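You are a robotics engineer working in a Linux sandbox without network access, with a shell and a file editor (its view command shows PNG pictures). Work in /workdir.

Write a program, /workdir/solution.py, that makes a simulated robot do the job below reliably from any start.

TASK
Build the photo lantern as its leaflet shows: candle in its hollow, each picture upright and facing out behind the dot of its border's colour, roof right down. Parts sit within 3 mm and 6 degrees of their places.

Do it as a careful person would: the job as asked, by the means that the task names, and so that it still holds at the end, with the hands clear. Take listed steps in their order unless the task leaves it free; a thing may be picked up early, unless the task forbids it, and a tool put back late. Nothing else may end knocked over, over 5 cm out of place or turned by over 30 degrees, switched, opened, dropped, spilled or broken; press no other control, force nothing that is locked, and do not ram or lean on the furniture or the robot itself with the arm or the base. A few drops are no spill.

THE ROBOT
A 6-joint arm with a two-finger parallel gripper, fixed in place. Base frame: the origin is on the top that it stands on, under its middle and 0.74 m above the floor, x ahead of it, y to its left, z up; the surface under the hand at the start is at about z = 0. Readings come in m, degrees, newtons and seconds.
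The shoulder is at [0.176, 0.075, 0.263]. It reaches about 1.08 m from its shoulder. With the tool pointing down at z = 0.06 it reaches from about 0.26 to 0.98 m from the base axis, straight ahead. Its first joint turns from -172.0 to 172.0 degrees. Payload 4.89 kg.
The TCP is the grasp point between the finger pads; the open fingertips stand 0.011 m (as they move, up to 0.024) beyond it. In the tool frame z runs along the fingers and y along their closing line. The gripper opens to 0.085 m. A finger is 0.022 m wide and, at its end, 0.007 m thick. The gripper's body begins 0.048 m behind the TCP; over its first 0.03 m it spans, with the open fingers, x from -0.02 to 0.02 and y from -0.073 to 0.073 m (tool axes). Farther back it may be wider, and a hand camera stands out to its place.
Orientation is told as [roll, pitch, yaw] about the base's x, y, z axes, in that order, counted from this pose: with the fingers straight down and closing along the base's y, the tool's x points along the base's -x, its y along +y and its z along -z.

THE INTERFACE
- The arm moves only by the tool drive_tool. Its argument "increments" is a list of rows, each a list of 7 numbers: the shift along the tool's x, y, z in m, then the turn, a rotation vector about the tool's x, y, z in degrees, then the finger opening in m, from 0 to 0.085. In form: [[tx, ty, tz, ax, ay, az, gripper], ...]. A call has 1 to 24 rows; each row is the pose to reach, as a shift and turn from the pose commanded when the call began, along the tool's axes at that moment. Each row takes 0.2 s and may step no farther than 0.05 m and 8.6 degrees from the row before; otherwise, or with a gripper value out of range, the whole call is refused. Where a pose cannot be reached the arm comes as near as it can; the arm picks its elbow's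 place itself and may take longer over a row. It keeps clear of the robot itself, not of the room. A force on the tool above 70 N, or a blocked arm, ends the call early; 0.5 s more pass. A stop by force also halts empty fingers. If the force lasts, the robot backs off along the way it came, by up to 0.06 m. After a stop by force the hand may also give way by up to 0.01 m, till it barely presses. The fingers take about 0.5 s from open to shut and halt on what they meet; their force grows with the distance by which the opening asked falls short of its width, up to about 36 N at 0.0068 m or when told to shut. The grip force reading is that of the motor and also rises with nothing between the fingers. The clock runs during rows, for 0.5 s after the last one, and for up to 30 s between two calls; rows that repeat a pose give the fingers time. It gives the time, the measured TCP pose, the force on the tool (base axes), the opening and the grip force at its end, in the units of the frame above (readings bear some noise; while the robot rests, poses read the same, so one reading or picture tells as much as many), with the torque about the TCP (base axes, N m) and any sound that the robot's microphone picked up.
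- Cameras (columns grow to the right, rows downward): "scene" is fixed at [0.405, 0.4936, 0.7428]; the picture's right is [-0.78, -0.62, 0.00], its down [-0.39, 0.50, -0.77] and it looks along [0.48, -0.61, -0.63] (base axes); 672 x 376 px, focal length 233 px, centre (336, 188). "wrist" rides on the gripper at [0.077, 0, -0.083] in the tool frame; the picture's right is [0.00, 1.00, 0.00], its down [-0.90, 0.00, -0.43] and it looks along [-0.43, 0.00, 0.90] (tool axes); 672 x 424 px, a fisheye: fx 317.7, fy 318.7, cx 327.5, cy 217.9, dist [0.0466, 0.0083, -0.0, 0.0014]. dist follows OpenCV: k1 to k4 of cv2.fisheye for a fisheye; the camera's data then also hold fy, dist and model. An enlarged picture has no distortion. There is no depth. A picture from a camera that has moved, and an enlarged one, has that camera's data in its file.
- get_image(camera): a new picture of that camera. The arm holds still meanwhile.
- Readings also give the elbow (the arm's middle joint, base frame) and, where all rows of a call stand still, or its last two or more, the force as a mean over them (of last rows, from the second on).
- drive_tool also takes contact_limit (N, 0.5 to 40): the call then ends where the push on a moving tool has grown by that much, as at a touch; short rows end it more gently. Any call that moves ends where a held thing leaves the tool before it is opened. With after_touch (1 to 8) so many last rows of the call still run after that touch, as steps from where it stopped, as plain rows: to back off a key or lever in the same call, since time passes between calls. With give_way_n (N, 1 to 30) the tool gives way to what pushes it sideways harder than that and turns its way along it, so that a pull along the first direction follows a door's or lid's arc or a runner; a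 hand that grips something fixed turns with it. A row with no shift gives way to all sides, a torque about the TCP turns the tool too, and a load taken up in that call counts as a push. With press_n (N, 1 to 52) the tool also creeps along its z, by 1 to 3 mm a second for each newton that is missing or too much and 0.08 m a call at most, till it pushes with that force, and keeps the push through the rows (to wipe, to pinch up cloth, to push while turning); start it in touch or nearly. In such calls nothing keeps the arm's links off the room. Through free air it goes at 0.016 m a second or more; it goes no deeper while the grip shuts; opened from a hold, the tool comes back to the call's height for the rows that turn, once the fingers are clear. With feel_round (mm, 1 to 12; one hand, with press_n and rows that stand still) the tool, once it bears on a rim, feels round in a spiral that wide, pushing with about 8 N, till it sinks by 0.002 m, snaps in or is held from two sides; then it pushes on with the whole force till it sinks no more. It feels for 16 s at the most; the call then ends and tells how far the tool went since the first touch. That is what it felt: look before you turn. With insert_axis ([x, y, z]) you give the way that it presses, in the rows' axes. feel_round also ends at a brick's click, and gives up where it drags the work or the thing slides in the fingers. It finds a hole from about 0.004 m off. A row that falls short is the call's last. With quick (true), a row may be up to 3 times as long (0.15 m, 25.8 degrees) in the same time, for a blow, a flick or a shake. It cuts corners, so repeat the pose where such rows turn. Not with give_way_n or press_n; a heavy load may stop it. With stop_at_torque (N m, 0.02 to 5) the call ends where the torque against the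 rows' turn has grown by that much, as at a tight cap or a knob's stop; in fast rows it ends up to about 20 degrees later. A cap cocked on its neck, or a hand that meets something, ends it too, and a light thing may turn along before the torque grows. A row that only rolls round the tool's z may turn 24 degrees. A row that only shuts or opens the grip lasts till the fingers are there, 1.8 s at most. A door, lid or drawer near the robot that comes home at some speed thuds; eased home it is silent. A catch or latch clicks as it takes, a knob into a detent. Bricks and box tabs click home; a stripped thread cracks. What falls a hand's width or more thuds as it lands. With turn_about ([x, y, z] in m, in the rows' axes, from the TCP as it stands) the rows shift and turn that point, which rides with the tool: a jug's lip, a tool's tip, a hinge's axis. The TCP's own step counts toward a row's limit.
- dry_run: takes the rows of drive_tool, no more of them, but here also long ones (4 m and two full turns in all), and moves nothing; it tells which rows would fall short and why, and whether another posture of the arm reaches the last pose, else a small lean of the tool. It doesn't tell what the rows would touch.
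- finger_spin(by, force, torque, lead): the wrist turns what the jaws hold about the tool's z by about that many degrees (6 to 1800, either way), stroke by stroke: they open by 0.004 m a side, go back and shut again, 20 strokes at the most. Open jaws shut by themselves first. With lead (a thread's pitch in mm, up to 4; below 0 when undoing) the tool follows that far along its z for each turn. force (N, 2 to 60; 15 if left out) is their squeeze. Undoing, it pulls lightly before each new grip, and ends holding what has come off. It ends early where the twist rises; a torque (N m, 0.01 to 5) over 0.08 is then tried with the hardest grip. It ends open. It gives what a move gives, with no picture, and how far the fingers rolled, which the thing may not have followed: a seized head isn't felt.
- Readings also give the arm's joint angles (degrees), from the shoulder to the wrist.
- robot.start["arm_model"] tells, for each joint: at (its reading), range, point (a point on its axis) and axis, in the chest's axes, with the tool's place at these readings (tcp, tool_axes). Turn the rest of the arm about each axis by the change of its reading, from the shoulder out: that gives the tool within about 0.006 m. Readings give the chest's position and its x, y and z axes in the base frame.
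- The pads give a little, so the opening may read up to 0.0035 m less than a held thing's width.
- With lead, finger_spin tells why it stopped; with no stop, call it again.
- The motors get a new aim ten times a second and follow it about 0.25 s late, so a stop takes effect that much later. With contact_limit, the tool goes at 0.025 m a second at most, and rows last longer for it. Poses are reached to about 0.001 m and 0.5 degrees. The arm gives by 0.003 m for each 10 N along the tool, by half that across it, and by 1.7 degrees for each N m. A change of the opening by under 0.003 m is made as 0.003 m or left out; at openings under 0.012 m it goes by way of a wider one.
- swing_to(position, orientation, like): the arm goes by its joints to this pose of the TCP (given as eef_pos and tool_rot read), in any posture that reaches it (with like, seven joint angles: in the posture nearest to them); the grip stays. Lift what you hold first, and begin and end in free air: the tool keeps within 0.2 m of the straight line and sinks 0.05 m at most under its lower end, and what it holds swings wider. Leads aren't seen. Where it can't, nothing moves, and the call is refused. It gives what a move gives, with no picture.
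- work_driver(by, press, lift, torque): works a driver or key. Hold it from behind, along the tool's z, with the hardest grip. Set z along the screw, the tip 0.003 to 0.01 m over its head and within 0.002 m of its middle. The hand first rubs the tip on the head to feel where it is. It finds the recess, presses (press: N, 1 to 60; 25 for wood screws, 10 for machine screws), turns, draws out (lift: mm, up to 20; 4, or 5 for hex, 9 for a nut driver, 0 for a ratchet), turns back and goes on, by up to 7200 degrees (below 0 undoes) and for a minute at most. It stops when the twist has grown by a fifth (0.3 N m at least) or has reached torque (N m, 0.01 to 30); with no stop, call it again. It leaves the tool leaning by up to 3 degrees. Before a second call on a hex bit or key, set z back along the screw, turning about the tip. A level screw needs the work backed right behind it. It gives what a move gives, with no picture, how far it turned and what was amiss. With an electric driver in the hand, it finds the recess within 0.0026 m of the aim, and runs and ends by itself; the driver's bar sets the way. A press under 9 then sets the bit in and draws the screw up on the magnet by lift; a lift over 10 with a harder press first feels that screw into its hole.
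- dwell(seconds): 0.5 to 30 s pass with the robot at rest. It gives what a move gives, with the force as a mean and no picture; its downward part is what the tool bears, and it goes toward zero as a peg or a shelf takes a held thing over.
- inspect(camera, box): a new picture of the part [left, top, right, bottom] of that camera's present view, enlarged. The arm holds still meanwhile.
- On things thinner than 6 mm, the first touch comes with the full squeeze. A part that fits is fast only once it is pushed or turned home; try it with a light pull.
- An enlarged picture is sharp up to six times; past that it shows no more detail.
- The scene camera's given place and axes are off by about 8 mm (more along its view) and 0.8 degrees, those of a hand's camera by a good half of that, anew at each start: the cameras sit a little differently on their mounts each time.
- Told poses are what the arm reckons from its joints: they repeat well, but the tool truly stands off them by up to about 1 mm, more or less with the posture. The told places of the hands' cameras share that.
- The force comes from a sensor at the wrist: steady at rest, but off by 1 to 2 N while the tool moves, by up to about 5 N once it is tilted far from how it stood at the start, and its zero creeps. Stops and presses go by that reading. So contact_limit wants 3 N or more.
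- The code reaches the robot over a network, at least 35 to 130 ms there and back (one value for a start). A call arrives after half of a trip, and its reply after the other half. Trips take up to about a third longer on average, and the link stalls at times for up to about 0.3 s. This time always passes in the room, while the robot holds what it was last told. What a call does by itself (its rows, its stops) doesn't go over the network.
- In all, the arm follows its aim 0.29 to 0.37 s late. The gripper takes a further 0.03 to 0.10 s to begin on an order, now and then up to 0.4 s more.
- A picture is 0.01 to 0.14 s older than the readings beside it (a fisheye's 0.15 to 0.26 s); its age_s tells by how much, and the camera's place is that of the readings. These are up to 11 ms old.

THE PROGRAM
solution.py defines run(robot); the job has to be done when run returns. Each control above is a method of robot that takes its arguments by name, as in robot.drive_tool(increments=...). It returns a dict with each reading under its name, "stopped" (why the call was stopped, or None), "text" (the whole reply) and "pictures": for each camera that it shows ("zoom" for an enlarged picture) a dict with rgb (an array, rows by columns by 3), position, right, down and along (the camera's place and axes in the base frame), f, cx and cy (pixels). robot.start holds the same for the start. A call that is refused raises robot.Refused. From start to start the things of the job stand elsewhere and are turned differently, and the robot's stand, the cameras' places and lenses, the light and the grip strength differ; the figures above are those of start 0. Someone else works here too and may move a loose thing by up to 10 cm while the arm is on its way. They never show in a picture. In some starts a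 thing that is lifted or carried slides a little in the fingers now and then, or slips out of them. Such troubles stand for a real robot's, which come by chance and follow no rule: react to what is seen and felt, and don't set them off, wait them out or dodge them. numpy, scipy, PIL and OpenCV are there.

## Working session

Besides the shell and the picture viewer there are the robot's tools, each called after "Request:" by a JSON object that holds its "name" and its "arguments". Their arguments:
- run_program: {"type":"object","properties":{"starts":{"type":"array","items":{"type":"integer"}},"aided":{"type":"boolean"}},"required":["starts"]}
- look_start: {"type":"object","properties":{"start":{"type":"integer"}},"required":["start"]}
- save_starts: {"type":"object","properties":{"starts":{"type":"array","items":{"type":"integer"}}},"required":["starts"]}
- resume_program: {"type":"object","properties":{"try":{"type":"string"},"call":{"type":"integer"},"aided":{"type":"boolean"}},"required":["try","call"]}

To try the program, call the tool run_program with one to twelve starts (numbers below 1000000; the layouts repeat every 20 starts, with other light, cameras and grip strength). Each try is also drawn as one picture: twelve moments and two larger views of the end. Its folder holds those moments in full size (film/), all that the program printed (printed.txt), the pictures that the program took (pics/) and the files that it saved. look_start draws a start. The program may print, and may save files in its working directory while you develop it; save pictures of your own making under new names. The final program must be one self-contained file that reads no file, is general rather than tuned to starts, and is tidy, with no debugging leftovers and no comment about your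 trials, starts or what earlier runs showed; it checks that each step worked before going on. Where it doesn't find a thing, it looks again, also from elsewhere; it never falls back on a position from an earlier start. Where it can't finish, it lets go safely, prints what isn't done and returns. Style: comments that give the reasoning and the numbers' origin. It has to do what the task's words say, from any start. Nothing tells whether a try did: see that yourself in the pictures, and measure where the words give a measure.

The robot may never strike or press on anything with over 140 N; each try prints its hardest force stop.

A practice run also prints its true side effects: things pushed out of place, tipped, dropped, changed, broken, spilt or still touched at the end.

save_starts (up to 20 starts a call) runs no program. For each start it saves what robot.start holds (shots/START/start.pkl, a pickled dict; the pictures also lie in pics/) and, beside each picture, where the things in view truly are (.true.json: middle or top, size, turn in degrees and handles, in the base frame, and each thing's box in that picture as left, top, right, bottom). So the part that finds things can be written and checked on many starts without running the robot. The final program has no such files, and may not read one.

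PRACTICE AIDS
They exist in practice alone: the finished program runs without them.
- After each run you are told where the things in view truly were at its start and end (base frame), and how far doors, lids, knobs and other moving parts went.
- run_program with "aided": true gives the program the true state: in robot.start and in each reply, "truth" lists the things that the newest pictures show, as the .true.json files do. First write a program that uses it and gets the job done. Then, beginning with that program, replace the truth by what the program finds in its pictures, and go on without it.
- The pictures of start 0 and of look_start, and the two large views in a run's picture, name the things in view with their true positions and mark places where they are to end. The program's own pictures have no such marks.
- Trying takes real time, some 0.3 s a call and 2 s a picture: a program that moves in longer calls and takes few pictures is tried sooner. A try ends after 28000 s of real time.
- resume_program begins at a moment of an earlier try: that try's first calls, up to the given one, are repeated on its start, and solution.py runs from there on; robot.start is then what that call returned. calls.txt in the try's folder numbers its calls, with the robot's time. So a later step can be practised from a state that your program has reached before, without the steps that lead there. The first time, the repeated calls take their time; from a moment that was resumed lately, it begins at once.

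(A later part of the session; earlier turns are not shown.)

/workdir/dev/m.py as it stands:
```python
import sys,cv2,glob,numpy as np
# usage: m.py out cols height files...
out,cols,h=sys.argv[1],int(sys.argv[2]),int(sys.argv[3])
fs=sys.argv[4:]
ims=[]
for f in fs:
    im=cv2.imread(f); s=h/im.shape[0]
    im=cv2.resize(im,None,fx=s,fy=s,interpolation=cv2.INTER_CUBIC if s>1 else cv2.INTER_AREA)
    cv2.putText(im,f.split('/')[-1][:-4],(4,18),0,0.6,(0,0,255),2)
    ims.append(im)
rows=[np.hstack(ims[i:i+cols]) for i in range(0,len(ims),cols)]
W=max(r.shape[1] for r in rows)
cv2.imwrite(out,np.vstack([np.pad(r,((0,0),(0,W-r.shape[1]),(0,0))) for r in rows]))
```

```bash
cd /workdir; sed -n 2,66p runs/006_start0/printed.txt | cut -c1-120; ls runs/006_start0; python3 dev/m.py view/a.png 3 672 $(ls runs/006_start0/pics/*zoom.png | tail -8 | head -6);  python3 dev/m.py view/b.png 2 560 $(ls runs/006_start0/pics/*zoom.png | tail -2) $(ls runs/006_start0/pics/*wrist.png | tail -2)
```

```text
0 [0. 0. 0.] [-0.3  0.2 -0.3] [0.0, -0.1, 47.0] [-17.5, 6.6, 0.0, 134.0, 140.7, 89.9, -64.5]
0 [0.3 0.  0. ] [-0.3  0.2 -0.4] [0.1, -0.1, 47.0] [-17.5, 6.6, 0.0, 134.0, 140.7, 89.9, -64.5]
0 [0.6 0.  0. ] [ 1.  -0.3 -0.3] [0.1, -0.1, 47.0] [-17.4, 6.8, 0.0, 133.8, 140.6, 89.9, -64.4]
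0 [0.9 0.  0. ] [ 1.  -0.3 -0.3] [0.0, -0.1, 47.0] [-17.4, 6.8, 0.0, 133.8, 140.6, 89.9, -64.4]
0 [1.2 0.  0. ] [ 1.  -0.3 -0.3] [0.0, -0.1, 47.0] [-17.4, 6.8, 0.0, 133.8, 140.6, 89.9, -64.4]
0 [1.5 0.  0. ] [ 1.  -0.3 -0.3] [0.0, -0.1, 47.0] [-17.4, 6.8, 0.0, 133.8, 140.6, 89.9, -64.4]
0 [1.8 0.  0. ] [ 1.  -0.3 -0.3] [0.0, -0.1, 47.0] [-17.4, 6.8, 0.0, 133.8, 140.6, 89.9, -64.4]
0 [2.1 0.  0. ] [ 2.   0.5 -0.3] [0.1, -0.1, 47.0] [-17.3, 6.9, 0.0, 133.7, 140.6, 89.9, -64.3]
0 [2.4 0.  0. ] [ 2.5 -0.4 -0.3] [0.1, -0.1, 47.0] [-17.4, 7.0, 0.0, 133.6, 140.6, 89.9, -64.4]
0 [2.1 0.  0. ] [ 2.5 -0.4 -0.2] [0.0, -0.1, 47.0] [-17.4, 7.0, 0.0, 133.6, 140.6, 89.9, -64.4]
0 [1.8 0.  0. ] [ 1.8  0.4 -0.3] [0.0, -0.1, 47.0] [-17.3, 6.9, 0.0, 133.7, 140.6, 89.9, -64.3]
0 [1.5 0.  0. ] [ 0.8 -0.  -0.4] [0.0, -0.1, 47.0] [-17.4, 6.8, 0.0, 133.8, 140.7, 89.9, -64.4]
0 [1.2 0.  0. ] [ 0.8 -0.  -0.4] [0.0, -0.1, 47.0] [-17.4, 6.8, 0.0, 133.8, 140.7, 89.9, -64.4]
0 [0.9 0.  0. ] [ 0.8 -0.  -0.4] [0.1, -0.1, 47.0] [-17.4, 6.8, 0.0, 133.8, 140.7, 89.9, -64.4]
0 [0.6 0.  0. ] [ 0.8 -0.  -0.4] [0.1, -0.1, 47.0] [-17.4, 6.8, 0.0, 133.8, 140.7, 89.9, -64.4]
0 [0.3 0.  0. ] [-0.5 -0.  -0.3] [0.0, -0.1, 47.0] [-17.5, 6.7, 0.0, 134.0, 140.7, 89.9, -64.5]
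0 [0. 0. 0.] [-0.5 -0.  -0.3] [0.1, -0.1, 47.0] [-17.5, 6.7, 0.0, 134.0, 140.7, 89.9, -64.5]
0 [-0.3  0.   0. ] [-0.5 -0.  -0.3] [0.1, -0.1, 47.0] [-17.5, 6.7, 0.0, 134.0, 140.7, 89.9, -64.5]
0 [-0.6  0.   0. ] [-0.5 -0.  -0.3] [0.0, -0.1, 47.0] [-17.5, 6.7, 0.0, 134.0, 140.7, 89.9, -64.5]
0 [-0.9  0.   0. ] [-0.5 -0.  -0.3] [0.0, -0.1, 47.0] [-17.5, 6.7, 0.0, 134.0, 140.7, 89.9, -64.5]
0 [-1.2  0.   0. ] [-1.2 -0.4 -0.4] [0.0, -0.1, 47.0] [-17.6, 6.6, 0.0, 134.2, 140.7, 89.9, -64.6]
0 [-1.5  0.   0. ] [-1.2 -0.4 -0.5] [0.1, -0.1, 47.0] [-17.6, 6.6, 0.0, 134.2, 140.7, 89.9, -64.6]
0 [-1.8  0.   0. ] [-2.   0.3 -0.4] [0.0, -0.1, 47.0] [-17.5, 6.5, 0.0, 134.3, 140.8, 89.9, -64.5]
0 [-2.1  0.   0. ] [-2.   0.3 -0.5] [0.1, -0.1, 47.0] [-17.5, 6.5, 0.0, 134.2, 140.7, 89.9, -64.5]
0 [-2.4  0.   0. ] [-2.6 -0.7 -0.4] [0.0, -0.1, 47.0] [-17.6, 6.4, 0.0, 134.4, 140.8, 89.9, -64.6]
0 [-2.1  0.   0. ] [-2.6 -0.7 -0.4] [0.0, -0.1, 47.0] [-17.6, 6.4, 0.0, 134.4, 140.8, 89.9, -64.6]
0 [-1.8  0.   0. ] [-1.7  0.2 -0.5] [0.1, -0.1, 47.0] [-17.5, 6.5, 0.0, 134.3, 140.8, 89.9, -64.5]
0 [-1.5  0.   0. ] [-1.7  0.2 -0.5] [0.0, -0.1, 47.0] [-17.5, 6.5, 0.0, 134.3, 140.8, 89.9, -64.5]
0 [-1.2  0.   0. ] [-1.4 -0.5 -0.4] [0.1, -0.1, 47.0] [-17.6, 6.6, 0.0, 134.2, 140.7, 89.9, -64.6]
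0 [-0.9  0.   0. ] [-1.4 -0.5 -0.3] [0.0, -0.1, 47.0] [-17.6, 6.6, 0.0, 134.2, 140.7, 89.9, -64.6]
0 [-0.6  0.   0. ] [-0.2 -0.  -0.5] [0.1, -0.1, 47.0] [-17.4, 6.7, 0.0, 134.0, 140.7, 89.9, -64.4]
0 [-0.3  0.   0. ] [-0.2 -0.  -0.5] [0.0, -0.1, 47.0] [-17.4, 6.7, 0.0, 134.0, 140.7, 89.9, -64.4]
0 [0. 0. 0.] [-0.2 -0.  -0.5] [0.1, -0.1, 47.0] [-17.4, 6.7, 0.0, 134.0, 140.7, 89.9, -64.4]
1 [0. 0. 0.] [-0.2 -0.  -0.5] [0.0, -0.1, 47.0] [-17.4, 6.7, 0.0, 134.0, 140.7, 89.9, -64.4]
1 [0.  0.3 0. ] [-0.2  0.1 -0.5] [0.0, -0.1, 47.0] [-17.4, 6.7, 0.0, 134.0, 140.7, 89.9, -64.4]
1 [0.  0.6 0. ] [-0.2 -0.  -0.5] [0.1, -0.1, 47.0] [-17.4, 6.7, 0.0, 134.0, 140.7, 89.9, -64.4]
1 [0.  0.9 0. ] [-0.2 -0.  -0.5] [0.0, -0.1, 47.0] [-17.4, 6.7, 0.0, 134.0, 140.7, 89.9, -64.4]
1 [0.  1.2 0. ] [ 0.3  0.6 -0.5] [0.1, -0.1, 47.0] [-17.3, 6.8, 0.0, 133.9, 140.7, 89.9, -64.3]
1 [0.  1.5 0. ] [-0.2  1.6 -0.6] [0.0, -0.1, 47.0] [-17.2, 6.7, 0.0, 134.0, 140.8, 89.9, -64.2]
1 [0.  1.8 0. ] [-0.2  1.6 -0.6] [0.1, -0.1, 47.0] [-17.2, 6.7, 0.0, 134.0, 140.7, 89.9, -64.2]
1 [0.  2.1 0. ] [-0.2  1.6 -0.6] [0.1, -0.1, 47.0] [-17.2, 6.7, 0.0, 134.0, 140.7, 89.9, -64.2]
1 [0.  2.4 0. ] [-0.2  1.6 -0.6] [0.0, -0.1, 47.0] [-17.2, 6.7, 0.0, 134.0, 140.7, 89.9, -64.2]
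1 [0.  2.1 0. ] [-0.2  1.6 -0.6] [0.1, -0.1, 47.0] [-17.2, 6.7, 0.0, 134.0, 140.7, 89.9, -64.2]
1 [0.  1.8 0. ] [-0.2  1.6 -0.6] [0.0, -0.1, 47.0] [-17.2, 6.7, 0.0, 134.0, 140.7, 89.9, -64.2]
1 [0.  1.5 0. ] [-0.2  1.6 -0.6] [0.1, -0.1, 47.0] [-17.2, 6.7, 0.0, 134.0, 140.7, 89.9, -64.2]
1 [0.  1.2 0. ] [-0.2  1.6 -0.6] [0.0, -0.1, 47.0] [-17.2, 6.7, 0.0, 134.0, 140.7, 89.9, -64.2]
1 [0.  0.9 0. ] [ 0.5  0.8 -0.5] [0.1, -0.1, 47.0] [-17.3, 6.8, 0.0, 133.9, 140.7, 89.9, -64.3]
1 [0.  0.6 0. ] [ 0.4  0.8 -0.5] [0.0, -0.1, 47.0] [-17.3, 6.8, 0.0, 133.9, 140.7, 89.9, -64.3]
1 [0.  0.3 0. ] [-0.6 -0.  -0.5] [0.0, -0.1, 47.0] [-17.4, 6.7, 0.0, 134.1, 140.8, 89.9, -64.4]
1 [0. 0. 0.] [-0.6 -0.  -0.5] [0.1, -0.1, 47.0] [-17.4, 6.7, 0.0, 134.1, 140.8, 89.9, -64.4]
1 [ 0.  -0.3  0. ] [ 0.2 -0.6 -0.6] [0.1, -0.1, 47.0] [-17.5, 6.8, 0.0, 134.0, 140.8, 89.9, -64.5]
1 [ 0.  -0.6  0. ] [ 0.2 -0.6 -0.6] [0.0, -0.1, 47.0] [-17.5, 6.8, 0.0, 134.0, 140.8, 89.9, -64.5]
1 [ 0.  -0.9  0. ] [ 0.2 -0.6 -0.6] [0.0, -0.1, 47.0] [-17.5, 6.8, 0.0, 134.0, 140.8, 89.9, -64.5]
1 [ 0.  -1.2  0. ] [ 0.2 -0.6 -0.6] [0.0, -0.1, 47.0] [-17.5, 6.8, 0.0, 134.0, 140.8, 89.9, -64.5]
1 [ 0.  -1.5  0. ] [-0.1 -2.1  0.2] [0.0, -0.1, 47.0] [-17.7, 6.6, 0.0, 133.9, 140.6, 89.9, -64.7]
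1 [ 0.  -1.8  0. ] [-0.1 -2.1  0.2] [0.0, -0.1, 47.0] [-17.7, 6.6, 0.0, 133.9, 140.6, 89.9, -64.7]
1 [ 0.  -2.1  0. ] [-0.1 -2.1  0.2] [0.0, -0.1, 47.0] [-17.7, 6.6, 0.0, 133.9, 140.6, 89.9, -64.7]
1 [ 0.  -2.4  0. ] [-0.1 -2.1  0.2] [0.0, -0.1, 47.0] [-17.7, 6.6, 0.0, 133.9, 140.6, 89.9, -64.7]
1 [ 0.  -2.1  0. ] [-0.1 -2.1  0.2] [0.0, -0.1, 47.0] [-17.7, 6.6, 0.0, 133.9, 140.6, 89.9, -64.7]
1 [ 0.  -1.8  0. ] [-0.1 -2.1  0.2] [0.0, -0.1, 47.0] [-17.7, 6.6, 0.0, 133.9, 140.6, 89.9, -64.7]
1 [ 0.  -1.5  0. ] [-0.1 -2.1  0.2] [0.0, -0.1, 47.0] [-17.7, 6.6, 0.0, 133.9, 140.6, 89.9, -64.7]
1 [ 0.  -1.2  0. ] [-0.1 -2.1  0.2] [0.0, -0.1, 47.0] [-17.7, 6.6, 0.0, 133.9, 140.6, 89.9, -64.7]
1 [ 0.  -0.9  0. ] [ 0.2 -0.6  0.3] [0.0, -0.1, 47.0] [-17.5, 6.7, 0.0, 133.9, 140.6, 89.9, -64.5]
1 [ 0.  -0.6  0. ] [ 0.2 -0.6  0.3] [0.0, -0.1, 47.0] [-17.5, 6.7, 0.0, 133.9, 140.6, 89.9, -64.5]
1 [ 0.  -0.3  0. ] [ 0.2 -0.6  0.3] [0.0, -0.1, 47.0] [-17.5, 6.7, 0.0, 133.9, 140.6, 89.9, -64.5]
calls.txt
data.pkl
film
film.png
pics
printed.txt
solution.py
```

View /workdir/view/a.png

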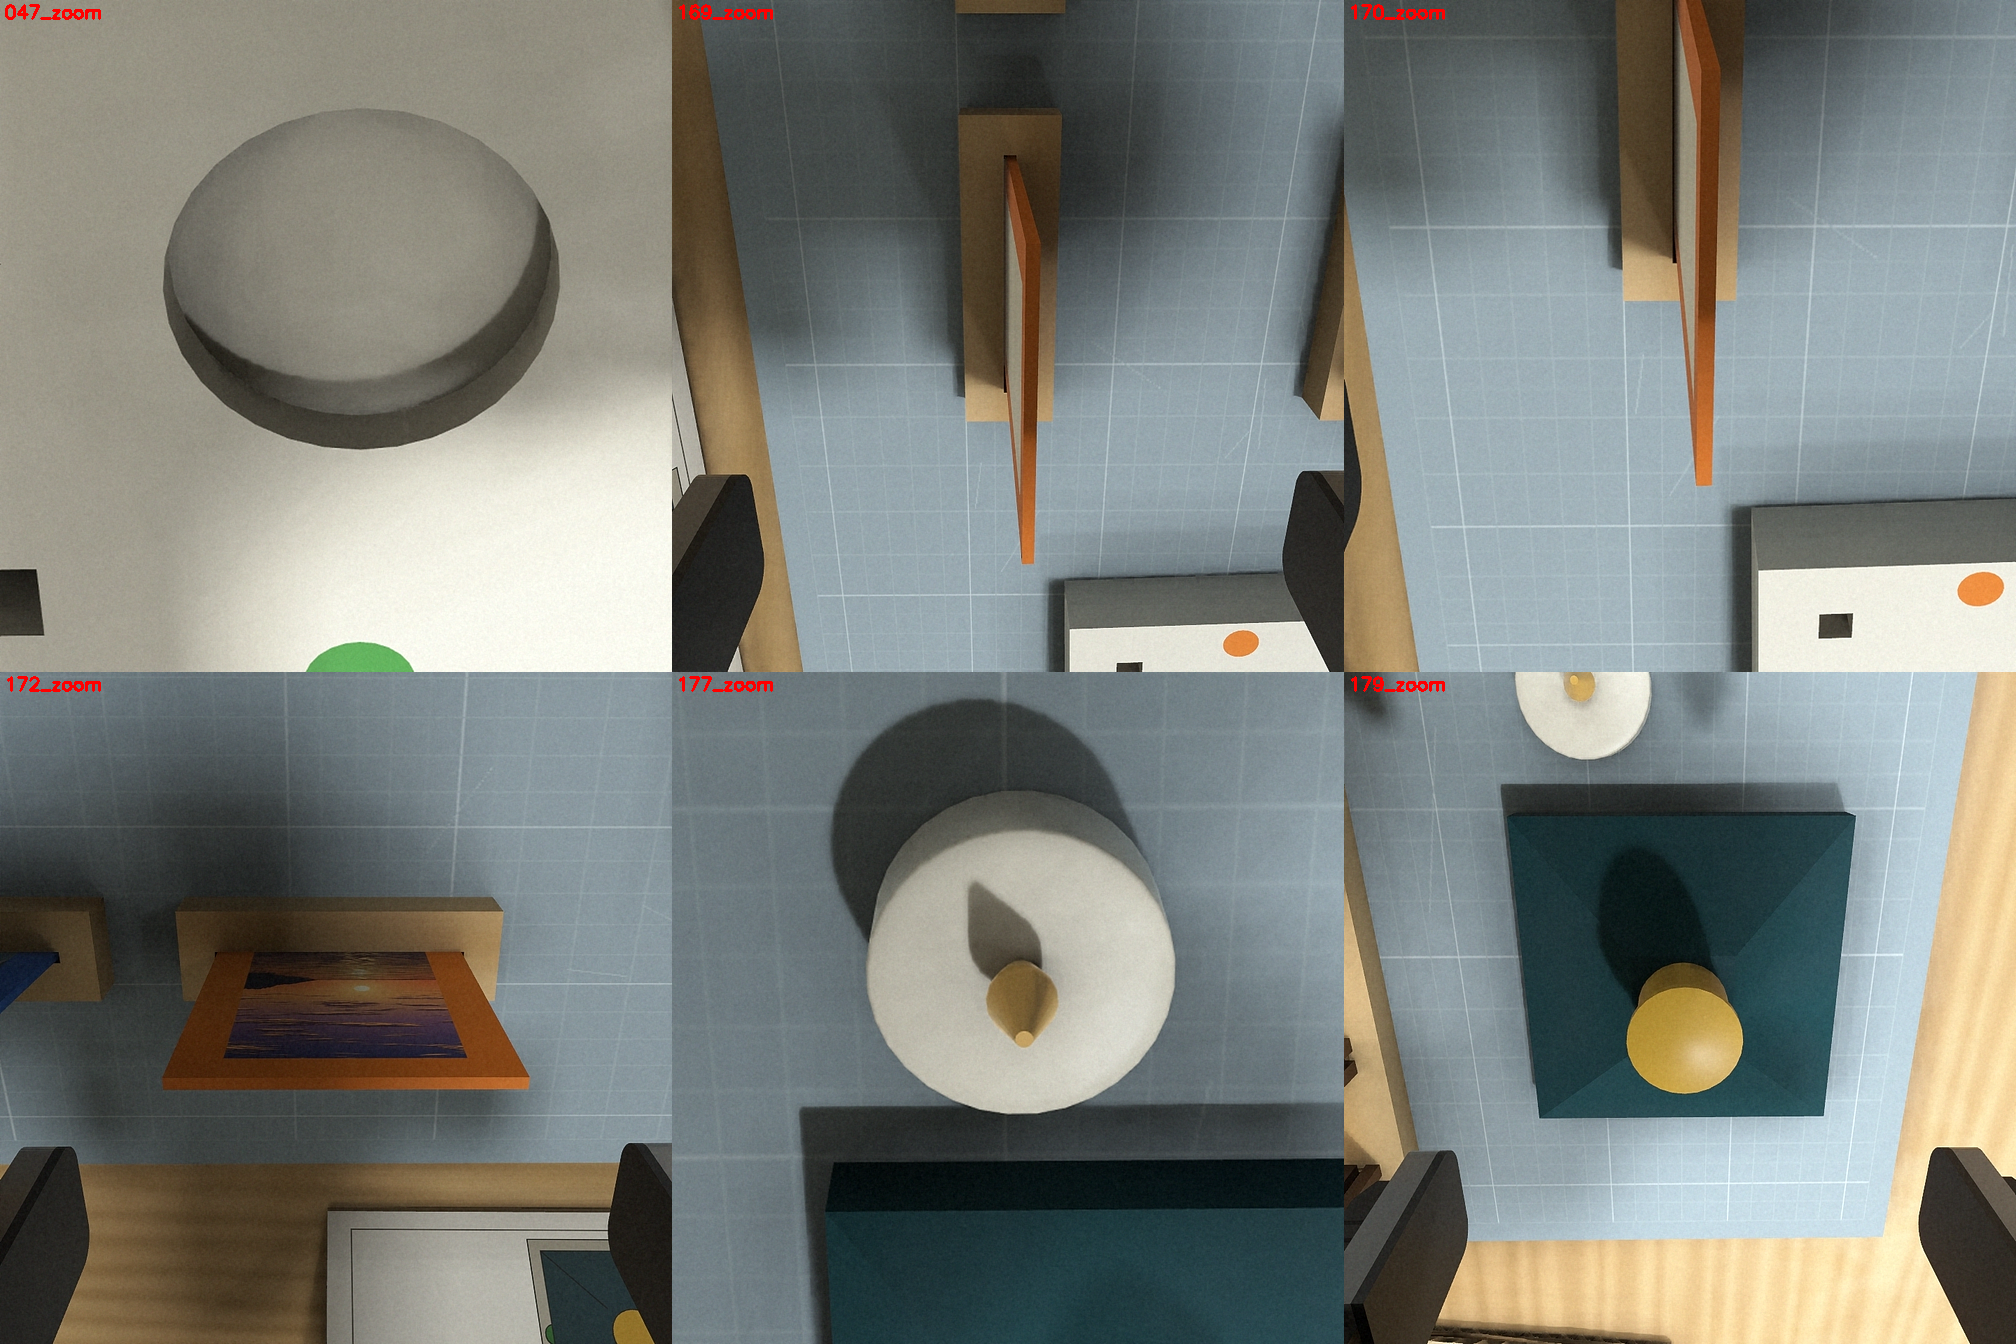

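View /workdir/view/b.png

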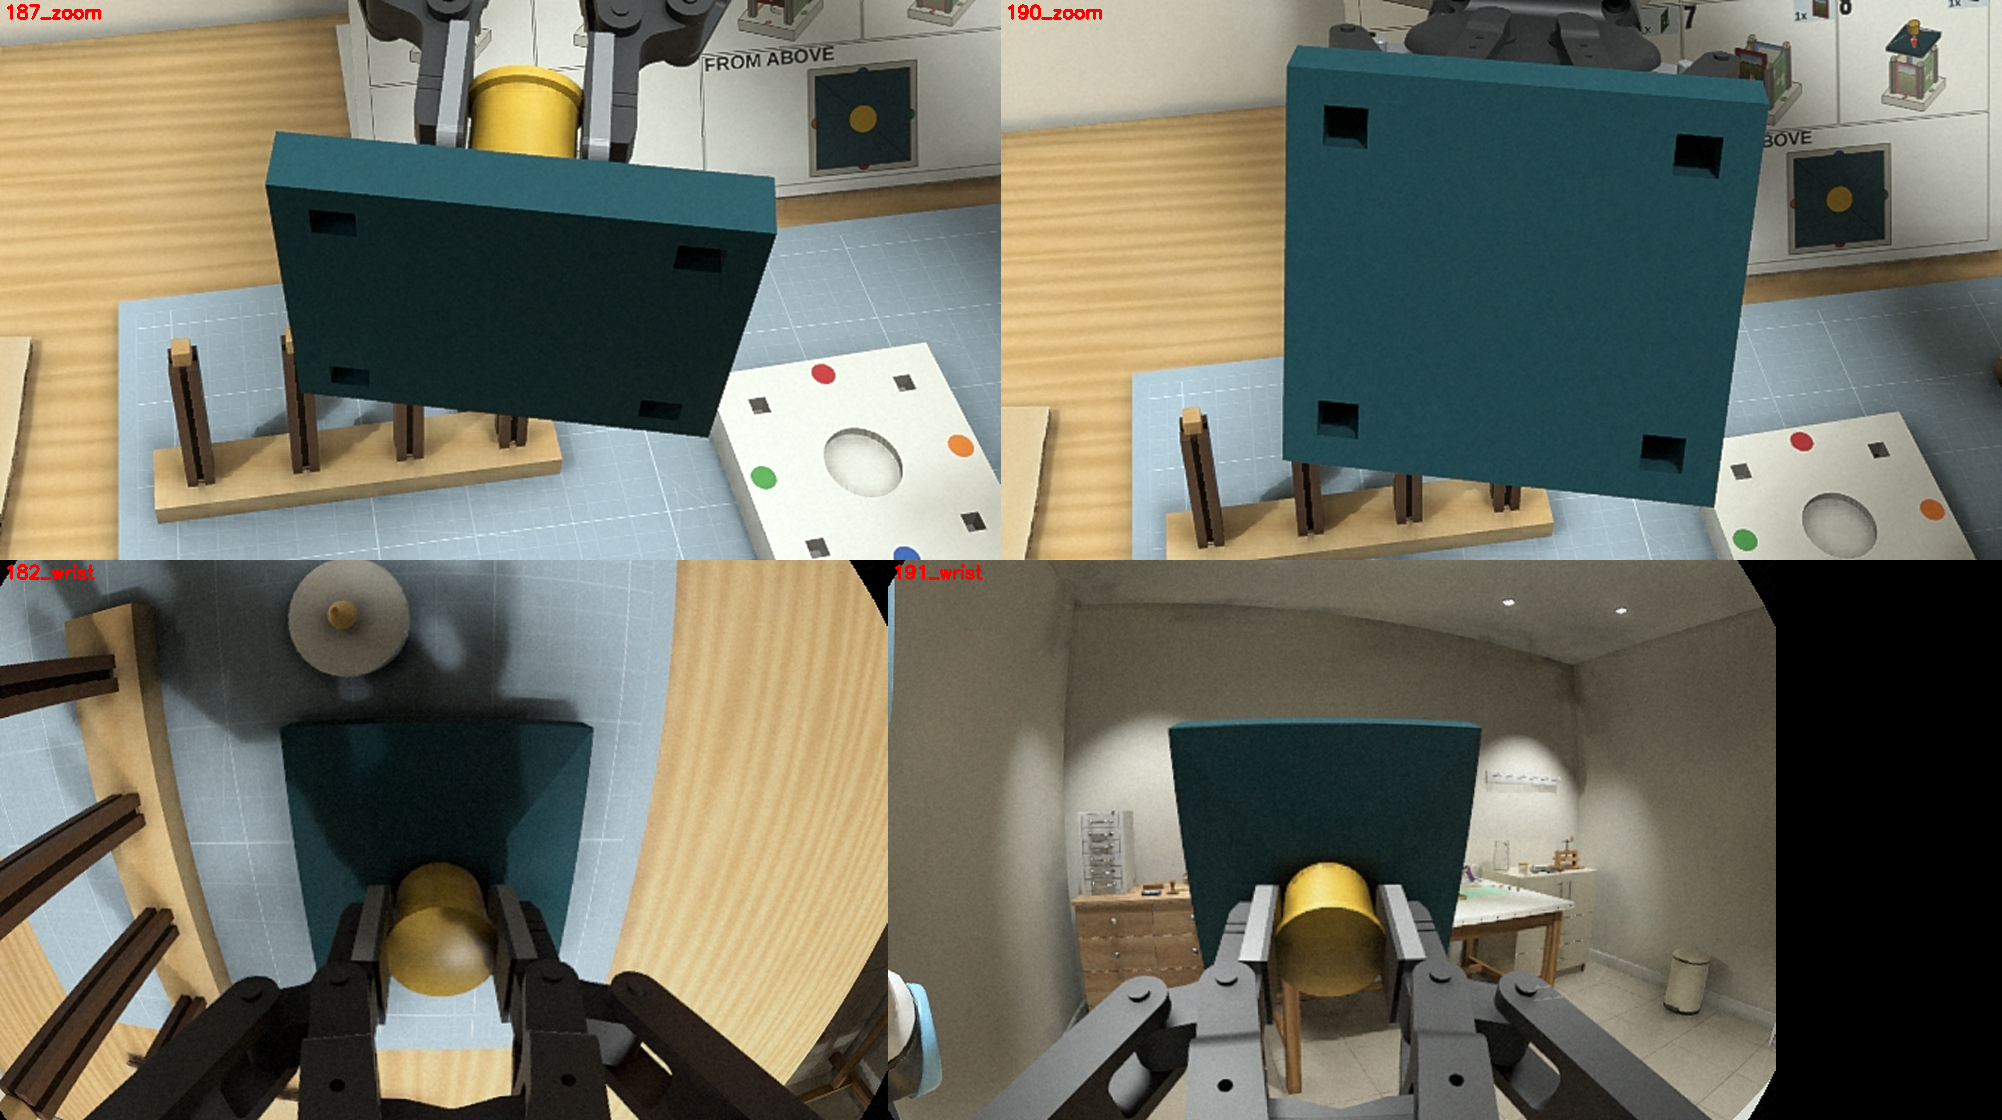

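```bash
cd /workdir; cat > dev/vis0.py <<'E'
import numpy as np, cv2, pickle
from scipy.spatial.transform import Rotation as Rot
from scipy.optimize import least_squares
from scipy.ndimage import map_coordinates
np.set_printoptions(suppress=True,linewidth=160)
R0=np.diag([-1.,1,-1])
def rot_of(rpy): return Rot.from_euler('xyz',rpy,degrees=True).as_matrix()@R0
def Rz(a): return Rot.from_euler('z',a,degrees=True).as_matrix()
def rv(v): return Rot.from_rotvec(v,degrees=True).as_matrix()
def ortho(M):
    u,_,v=np.linalg.svd(M); return u@v
class View:
    def __init__(s,pic):
        s.pic=pic; s.im=pic['rgb'].astype(np.float32)
        s.R=ortho(np.array([pic['right'],pic['down'],pic['along']]).T); s.t=np.array(pic['position'],float)
        s.f=np.array([pic['f'],pic.get('fy',pic['f'])]); s.c=np.array([pic['cx'],pic['cy']]); s.k=pic.get('dist') if pic.get('model')=='fisheye' else None
    def pc(s,v):
        if s.k is None: return s.c+s.f*v[...,:2]/v[...,2:]
        r=np.hypot(v[...,0],v[...,1])+1e-12; th=np.arctan2(r,v[...,2]); k=s.k
        td=th*(1+k[0]*th**2+k[1]*th**4+k[2]*th**6+k[3]*th**8)
        return s.c+s.f*v[...,:2]*(td/r)[...,None]
    def project(s,P): return s.pc((P-s.t)@s.R)
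    def hit(s,uv,z):
        d=s.R@np.append((np.array(uv)-s.c)/s.f,1); return s.t+d*(z-s.t[2])/d[2]
def seg(a,b,n,m=0.12):
    a,b=np.array(a,float),np.array(b,float); t=np.linspace(m,1-m,n)[:,None]
    return np.hstack([a+(b-a)*t,np.tile((b-a)/np.linalg.norm(b-a),(n,1))])
def square(c,h,n,hy=None):
    hy=h if hy is None else hy
    k=[np.array(c)+[x*h,y*hy,0] for x,y in[(1,1),(-1,1),(-1,-1),(1,-1)]]
    return np.vstack([seg(k[i],k[(i+1)%4],n) for i in range(4)])
def circle(c,r,n):
    a=np.arange(n)*2*np.pi/n; z=0*a
    return np.c_[c[0]+r*np.cos(a),c[1]+r*np.sin(a),c[2]+z,-np.sin(a),np.cos(a),z]
def find_edges(im,uv,nrm,w):
    s=np.arange(-w-2,w+2.01,0.5); tan=np.c_[-nrm[:,1],nrm[:,0]]
    prof=0
    for o in(-1.5,0,1.5):
        q=(uv[:,None]+nrm[:,None]*s[None,:,None]+tan[:,None]*o).astype(np.float32)
        prof=prof+cv2.remap(im,q[...,0],q[...,1],cv2.INTER_LINEAR,borderMode=cv2.BORDER_REPLICATE)/3
    g=np.linalg.norm(prof[:,4:]-prof[:,:-4],axis=2); s=s[2:-2]
    i=np.clip(np.argmax(g[:,2:-2],1)+2,2,len(s)-3); r=np.arange(len(i))
    a,b,c=g[r,i-2],g[r,i],g[r,i+2]
    off=s[i]+np.clip(0.5*(a-c)/np.minimum(a-2*b+c,-1e-6),-1,1)
    H,W=im.shape[:2]
    ok=(b>12)&(uv[:,0]>w)&(uv[:,0]<W-w)&(uv[:,1]>w)&(uv[:,1]<H-w)
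    return uv+nrm*off[:,None],ok
def fit(model,x0,views,ws=(12,6,3,2),prior=None,scale=0.3):
    # model(x) -> list of (points in camera frame nx3, tangents) per view
    x=np.array(x0,float)
    for w in ws:
        obs=[]
        for v,(P,T) in zip(views,model(x)):
            uv=v.pc(P); d=v.pc(P+T*1e-4)-uv; n=np.c_[d[:,1],-d[:,0]]/np.linalg.norm(d,axis=1)[:,None]
            q,ok=find_edges(v.im,uv,n,w); obs.append((q,n,ok))
        def res(x):
            r=[(((v.pc(P)-q)*n).sum(1))[ok] for v,(P,T),(q,n,ok) in zip(views,model(x),obs)]
            if prior: r.append(prior(x))
            return np.concatenate(r)
        o=least_squares(res,x,loss='cauchy',f_scale=max(scale,w/6),x_scale='jac',diff_step=None); x=o.x
    return x,o.fun,obs
def draw(v,P,name,s=2,box=None):
    im=cv2.resize(v.pic['rgb'][...,::-1].copy(),None,fx=s,fy=s,interpolation=cv2.INTER_CUBIC)
    for u in v.pc(P): cv2.circle(im,tuple(np.int32(((u+.5)*s-.5)*16)),16,(0,0,255),-1,cv2.LINE_AA,4)
    if box: im=im[box[1]*s:box[3]*s,box[0]*s:box[2]*s]
    cv2.imwrite(name,im)
E
cat > dev/g1.py <<'E'
exec(open('dev/vis0.py').read())
D=[d for d in pickle.load(open('runs/006_start0/data.pkl','rb')) if d['tag']=='base']
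print(D[0]['pic']['keys'])
def base_edges(g):
    S,p,h,rr,dp,dr=np.array(g)/1000
    E=[square([0,0,0],S,20),circle([0,0,0],rr,24)]
    for k in range(4):
        E+= [square(Rz(90*k)@[p,p,0],h,5),circle(Rz(90*k)@[dp,0,0],dr,12)]
    return np.vstack(E)
g0=[62,41,4.8,20,53,6.5]
out=[]
for d in D:
    v=View(d['pic'])
    def model(x):
        E=base_edges([62,*x[6:]]); R=rv(x[3:6])@Rz(47); t=np.array([.48,.009,.035])+x[:3]/1000
        return [((E[:,:3]@R.T+t-v.t)@v.R,E[:,3:]@R.T@v.R)]
    x,r,_=fit(model,[0]*6+g0[1:],[v],ws=(14,10,6,3,2),prior=lambda x:(x[6:]-g0[1:])*0.01)
    tp=np.array(d['read']['eef_pos']); tR=rot_of(d['read']['tool_rot'])
    print(np.round(x,2),'rms %.2f'%np.sqrt(np.median(r**2)),len(r),'f',v.f[0],'| cam in tool',np.round(tR.T@(v.t-tp)*1000,1),np.round(Rot.from_matrix(tR.T@v.R).as_euler('zyx',degrees=True),2))
    R=rv(x[3:6])@Rz(47); t=np.array([.48,.009,.035])+x[:3]/1000
    out.append(dict(Rcb=v.R.T@R,tcb=v.R.T@(t-v.t),camR=v.R,camt=v.t,tp=tp,tR=tR,J=d['read']['joint angles']))
pickle.dump(out,open('dev/pnp.pkl','wb'))
E
python3 dev/g1.py
```

```text
['stopped', 'text', '2.59 times; it has an f, cx and cy of its own', 'truth', 'pictures']
[ 0.81  3.11 -3.2  -0.13  0.66  0.08 39.98  4.75 19.49 52.51  6.44] rms 0.04 237 f 822.8 | cam in tool [ 77.8  -0.6 -83.5] [ 90.03 -25.44  -0.01]
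[-0.9   3.43 -3.19 -0.54  0.32  0.1  39.98  4.75 19.49 52.51  6.44] rms 0.04 237 f 822.8 | cam in tool [ 77.9   0.3 -83.5] [ 90.   -25.43  -0.06]
[-2.4   2.4  -3.04 -0.6  -0.18  0.09 39.98  4.75 19.49 52.51  6.44] rms 0.04 237 f 822.8 | cam in tool [ 77.5   1.1 -83.6] [ 89.96 -25.47  -0.02]
[-3.03  0.62 -2.9  -0.28 -0.59  0.07 39.98  4.75 19.49 52.51  6.44] rms 0.05 237 f 822.8 | cam in tool [ 76.8   1.4 -83.7] [ 90.02 -25.51  -0.03]
[-1.5  -1.09 -2.88  0.22 -0.65  0.07 39.98  4.75 19.5  52.51  6.44] rms 0.04 237 f 822.8 | cam in tool [ 76.2   0.5 -83.7] [ 90.   -25.53  -0.02]
[ 0.29 -1.15 -2.82  0.64 -0.31  0.09 39.98  4.75 19.49 52.5   6.43] rms 0.06 237 f 823.3 | cam in tool [ 75.9  -0.4 -83.7] [ 89.96 -25.54  -0.02]
[-1.63 -2.09 -1.78  0.23 -0.61  0.3  39.99  4.75 19.49 52.51  6.44] rms 0.04 237 f 875.5 | cam in tool [ 76.3   0.6 -84. ] [ 89.96 -25.53   0.03]
[-1.52  0.88 -3.68  0.18 -0.61 -0.19 39.98  4.75 19.49 52.49  6.44] rms 0.04 237 f 667.3 | cam in tool [ 75.7   0.5 -83.2] [ 90.04 -25.5    0.05]
[-1.45  1.83 -3.79 -0.25 -0.57 -0.2  39.99  4.75 19.48 52.49  6.44] rms 0.06 237 f 668.2 | cam in tool [ 76.5   1.1 -83.4] [ 90.04 -25.52  -0.  ]
[-3.34 -0.29 -1.91 -0.21 -0.6   0.29 39.98  4.76 19.48 52.52  6.44] rms 0.04 237 f 880.6 | cam in tool [ 76.9   0.6 -83.3] [ 89.97 -25.57  -0.03]
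[-3.33  0.58 -3.14 -0.27 -0.6   0.08 39.99  4.75 19.48 52.53  6.43] rms 0.05 237 f 569.7 | cam in tool [ 76.7   0.6 -83.6] [ 89.97 -25.54  -0.04]
[-1.68  0.13 -2.79 -0.26 -0.59  0.08 39.98  4.75 19.49 52.5   6.44] rms 0.05 237 f 1112.5 | cam in tool [ 76.3   0.9 -83.4] [ 89.96 -25.51  -0.03]
[-0.87 -0.4  -3.14 -0.31 -0.61  0.07 39.98  4.76 19.49 52.49  6.44] rms 0.05 237 f 1470.3 | cam in tool [ 76.9   0.9 -83.5] [ 89.96 -25.52  -0.03]
[-1.91  0.23 -4.09 -0.25 -0.55  0.08 39.98  4.76 19.49 52.5   6.44] rms 0.04 237 f 963.5 | cam in tool [ 76.7   1.  -83.7] [ 89.97 -25.53  -0.03]
[-1.88  0.19 -1.82 -0.24 -0.6   0.1  39.98  4.75 19.49 52.48  6.44] rms 0.06 237 f 1222.8 | cam in tool [ 76.7   1.  -83.5] [ 89.94 -25.54  -0.02]
[-1.87  0.52 -2.4  -0.23 -0.64  0.09 39.98  4.76 19.49 52.5   6.44] rms 0.04 237 f 969.1 | cam in tool [ 76.4   1.2 -83.6] [ 89.97 -25.53  -0.04]
[-1.91  0.06 -3.34 -0.31 -0.59  0.09 39.98  4.75 19.47 52.47  6.43] rms 0.07 237 f 1222.8 | cam in tool [ 76.7   1.  -83.4] [ 89.95 -25.53  -0.02]
```

```bash
cd /workdir; cat > dev/g2.py <<'E'
exec(open('dev/vis0.py').read())
O=pickle.load(open('dev/pnp.pkl','rb'))
M=np.array([[0,1,0],[-.9026,0,-.4304],[-.4304,0,.9026]]).T; M=ortho(M)
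for mode in['cam','tool']:
    def res(x,show=False):
        r=[]
        for o in O:
            toolR=o['camR']@M.T
            if mode=='cam': t=o['camt']+toolR@x[:3]/1000
            else: t=o['tp']+toolR@(np.array([.077,0,-.083])+x[:3]/1000)
            R=toolR@rv(x[3:6])@M
            Rb=R@o['Rcb']; tb=t+R@o['tcb']
            e=np.r_[(tb-[.48,.009,.035])*1000-x[6:9],Rot.from_matrix(Rb@(rv(x[9:12])@Rz(47)).T).as_rotvec(degrees=True)*4]
            r.append(e)
            if show: print(np.round(e[:3],2),np.round(e[3:]/4,3),o['J'])
        return np.concatenate(r)
    o=least_squares(res,np.zeros(12)); print(mode,np.round(o.x,2),np.sqrt(np.mean(o.fun**2))); res(o.x,True)
for o in O: print(np.round((o['camt']-o['tp']-o['camR']@M.T@[.077,0,-.0835])*1000,2))
E
python3 dev/g2.py
```

```text
cam [-2.86 -3.66 -3.92 -0.64  0.2   0.02 -0.32  1.14  0.71  0.04 -0.01  0.06] 0.11063308628267407
[-0.08 -0.11 -0.21] [0.029 0.027 0.002] [-17.3, 2.7, 0.0, 131.9, 134.6, 90.1, 72.8]
[ 0.04 -0.04 -0.2 ] [0.008 0.018 0.016] [-17.3, 2.7, 0.0, 132.0, 134.8, 90.1, 27.7]
[-0.    0.04 -0.05] [-0.006  0.02   0.008] [-17.4, 2.7, 0.0, 132.1, 134.9, 90.0, -17.3]
[-0.37  0.08  0.09] [-0.006  0.006 -0.011] [-17.4, 2.7, 0.0, 132.1, 134.8, 89.9, -62.4]
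[ 0.05 -0.15  0.11] [-0.015 -0.004 -0.009] [-17.4, 2.7, 0.0, 132.0, 134.7, 89.9, -107.3]
[0.01 0.05 0.16] [0.005 0.004 0.008] [-17.4, 2.7, 0.0, 132.0, 134.6, 90.0, -152.4]
[ 0.01 -0.04  0.12] [-0.009 -0.009  0.003] [-6.0, 6.2, 0.0, 132.0, 140.5, 109.7, -96.6]
[0.15 0.02 0.03] [-0.058 -0.02  -0.005] [-30.7, 4.3, 0.0, 130.2, 121.1, 68.7, -123.0]
[ 0.02 -0.07 -0.08] [-0.019 -0.008 -0.01 ] [-32.7, -2.0, 0.0, 143.8, 147.3, 65.5, -76.5]
[ 0.17 -0.12 -0.01] [ 0.029 -0.032 -0.001] [-8.2, 10.1, 0.0, 121.9, 119.8, 105.7, -51.3]
[ 0.06 -0.31 -0.16] [ 0.003 -0.004 -0.011] [-17.2, 12.9, 0.0, 135.9, 148.8, 90.3, -61.9]
[0.17 0.03 0.17] [ 0.014  0.003 -0.003] [-17.4, -5.7, 0.0, 125.4, 119.5, 90.0, -62.1]
[-0.05  0.04 -0.19] [-0.04  -0.014 -0.012] [-17.4, -11.4, 0.0, 114.3, 102.9, 90.0, -62.1]
[-0.07  0.17 -0.09] [ 0.024  0.05  -0.001] [-13.9, 8.3, 0.0, 111.0, 119.2, 90.0, -58.6]
[-0.03  0.04  0.11] [ 0.035 -0.007  0.013] [-23.1, -22.9, 0.0, 137.5, 114.4, 90.1, -67.8]
[-0.06  0.41  0.02] [ 0.042 -0.043  0.005] [-3.4, -3.6, 0.0, 123.5, 119.8, 90.0, -48.2]
[-0.03 -0.04  0.17] [-0.036  0.011  0.008] [-30.4, -4.3, 0.0, 124.1, 119.7, 90.1, -75.2]
tool [-2.95 -3.68 -3.97 -0.64  0.2   0.03  0.18  0.16  0.16  0.04 -0.    0.05] 0.10692648888788339
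[-0.02 -0.03 -0.08] [0.034 0.017 0.002] [-17.3, 2.7, 0.0, 131.9, 134.6, 90.1, 72.8]
[ 0.03 -0.09 -0.06] [0.015 0.013 0.016] [-17.3, 2.7, 0.0, 132.0, 134.8, 90.1, 27.7]
[ 0.05 -0.12 -0.07] [-0.001  0.02   0.008] [-17.4, 2.7, 0.0, 132.1, 134.9, 90.0, -17.3]
[ 0.03 -0.08 -0.08] [-0.006  0.008 -0.011] [-17.4, 2.7, 0.0, 132.1, 134.8, 89.9, -62.4]
[ 0.04 -0.   -0.09] [-0.019 -0.003 -0.009] [-17.4, 2.7, 0.0, 132.0, 134.7, 89.9, -107.3]
[-0.    0.03 -0.04] [-0.001 -0.     0.008] [-17.4, 2.7, 0.0, 132.0, 134.6, 90.0, -152.4]
[ 0.12 -0.07 -0.07] [-0.014 -0.011  0.001] [-6.0, 6.2, 0.0, 132.0, 140.5, 109.7, -96.6]
[ 0.03 -0.02 -0.07] [-0.063 -0.017 -0.002] [-30.7, 4.3, 0.0, 130.2, 121.1, 68.7, -123.0]
[ 0.1  -0.04 -0.1 ] [-0.016 -0.004 -0.007] [-32.7, -2.0, 0.0, 143.8, 147.3, 65.5, -76.5]
[-0.09  0.22  0.27] [ 0.027 -0.032 -0.003] [-8.2, 10.1, 0.0, 121.9, 119.8, 105.7, -51.3]
[-0.2  -0.04 -0.22] [ 0.003 -0.002 -0.011] [-17.2, 12.9, 0.0, 135.9, 148.8, 90.3, -61.9]
[-0.08 -0.18  0.38] [ 0.015  0.004 -0.003] [-17.4, -5.7, 0.0, 125.4, 119.5, 90.0, -62.1]
[ 0.07  0.23 -0.1 ] [-0.039 -0.012 -0.012] [-17.4, -11.4, 0.0, 114.3, 102.9, 90.0, -62.1]
[-0.04  0.16 -0.2 ] [ 0.025  0.052 -0.001] [-13.9, 8.3, 0.0, 111.0, 119.2, 90.0, -58.6]
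[-0.02  0.01  0.17] [ 0.035 -0.005  0.013] [-23.1, -22.9, 0.0, 137.5, 114.4, 90.1, -67.8]
[-0.04  0.08 -0.  ] [ 0.043 -0.041  0.004] [-3.4, -3.6, 0.0, 123.5, 119.8, 90.0, -48.2]
[ 0.01 -0.06  0.35] [-0.036  0.013  0.008] [-30.4, -4.3, 0.0, 124.1, 119.7, 90.1, -75.2]
[-0.58  0.83 -0.04]
[-0.46  0.98 -0.05]
[-0.48  1.13  0.11]
[-0.85  1.19  0.26]
[-0.49  0.91  0.29]
[-0.54  1.05  0.29]
[-0.6   0.93  0.28]
[-0.39  1.28  0.27]
[-0.4   1.13  0.19]
[-0.3   0.57 -0.18]
[-0.19  0.75  0.16]
[-0.21  1.23 -0.11]
[-0.59  0.84  0.  ]
[-0.48  1.04  0.21]
[-0.47  1.05  0.02]
[-0.49  1.35  0.11]
[-0.49  1.04 -0.09]
```

```bash
cd /workdir; cat > dev/g3.py <<'E'
exec(open('dev/vis0.py').read())
import json
M=ortho(np.array([[0,1,0],[-.9026,0,-.4304],[-.4304,0,.9026]]).T)
def cal(v,tp=None):
    toolR=v.R@M.T
    if tp is None: v.t=v.t+toolR@np.array([-2.86,-3.66,-3.92])/1000-np.array([-.5,1,.5])/1000
    else: v.t=np.array(tp)+toolR@np.array([77-2.95,-3.68,-83-3.97])/1000
    v.R=toolR@rv([-.64,.2,.03])@M; v.toolR=toolR; return v
def load(run,n):
    p=json.load(open(f'runs/{run}/pics/{n}.json')); p['rgb']=cv2.imread(f'runs/{run}/pics/{n}.png')[...,::-1]; return View(p)
D=pickle.load(open('runs/006_start0/data.pkl','rb'))
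def vs(tag): return [cal(View(d['pic']),d['read']['eef_pos']) for d in D if d['tag']==tag]
def tocam(v,E,R,t): return ((E[:,:3]/1000@R.T+t-v.t)@v.R,E[:,3:]@R.T@v.R)
if __name__=='__main__':
    # pane
    V=vs('pane'); V=[V[0],V[1],V[2]]
    def model(x):
        W,T=x[6],x[7]; R=Rz(45)@rv(x[3:6]); t=np.array([.4075,-.183,.107])+x[:3]/1000
        top=[seg([-W,T,0],[W,T,0],20),seg([-W,-T,0],[W,-T,0],20),seg([W,-T,0],[W,T,0],3,.3),seg([-W,-T,0],[-W,T,0],3,.3)]
        a=np.vstack(top+[seg([-W,T,0],[-W,T,-80],12),seg([W,-T,0],[W,-T,-50],12)])
        b=np.vstack(top+[seg([-W,T,0],[-W,T,-80],12),seg([W,T,0],[W,T,-80],12)])
        return [tocam(V[0],a,R,t),tocam(V[1],a,R,t),tocam(V[2],b,R,t)]
    x,r,_=fit(model,[-1,1,0,-2,0,0,36,1.5],V,ws=(6,4,3,2,2)); print('pane',np.round(x,2),np.sqrt(np.median(r**2)))
    for i in range(3): draw(V[i],model(x)[i][0],f'view/p{i}.png',1)
    # post
    V=[cal(load('004_start0','015_zoom'),[0.6341,0.0981,0.1742]),cal(load('004_start0','019_zoom'),[0.6882,0.1525,0.1732]),cal(load('004_start0','016_zoom'),[0.6341,0.0981,0.1742])]
    def model(x):
        o,g,tn,th,L=x[4:9]; R=Rz(45+x[3]); t=np.array([.634,.098,.124])+x[:3]/1000
        sh=[seg([-o,s*g,0],[-o,s*o,0],4,.2) for s in(1,-1)]+[seg([-o,s*o,0],[-g,s*o,0],4,.2) for s in(1,-1)]+[seg([o,s*o,0],[g,s*o,0],4,.2) for s in(1,-1)]
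        a=np.vstack(sh+[seg([-o,s*w,-2],[-o,s*w,-40],10) for s in(1,-1) for w in(o,g)]+[seg([-tn,s*tn,th-1],[tn,s*tn,th-1],5,.2) for s in(1,-1)]+[seg([tn-.3,-tn,th-.3],[tn-.3,tn,th-.3],5,.2)])
        b=np.vstack(sh+[seg([o,s*g,0],[o,s*o,0],4,.2) for s in(1,-1)]+[square([0,0,th-1],tn,5)]+[seg([-o,s*g,0],[-o+1.5,s*g,0],3,.2) for s in(1,-1)])
        c=np.vstack([seg([-o,s*g,-L],[-o,s*o,-L],3,.3) for s in(1,-1)])
        return [tocam(V[0],a,R,t),tocam(V[1],b,R,t),tocam(V[2],c,R,t)]
    x,r,_=fit(model,[0,0,0,0,7,1.85,4.5,10,99],V,ws=(12,8,4,3,2,2)); print('post',np.round(x,2),np.sqrt(np.median(r**2)))
    for i in range(3): draw(V[i],model(x)[i][0],f'view/q{i}.png',1)
E
python3 dev/g3.py;  python3 dev/m.py view/a.png 3 672 view/p[012].png view/q[012].png
```

```text
pane [-0.9   1.01  0.52 -1.76  0.01 -0.03 35.98  1.59] 0.0927846243700755
post [  0.37   0.13  -0.71   0.03   7.01   1.75   4.53  11.14 100.38] 0.18130754664674012
```

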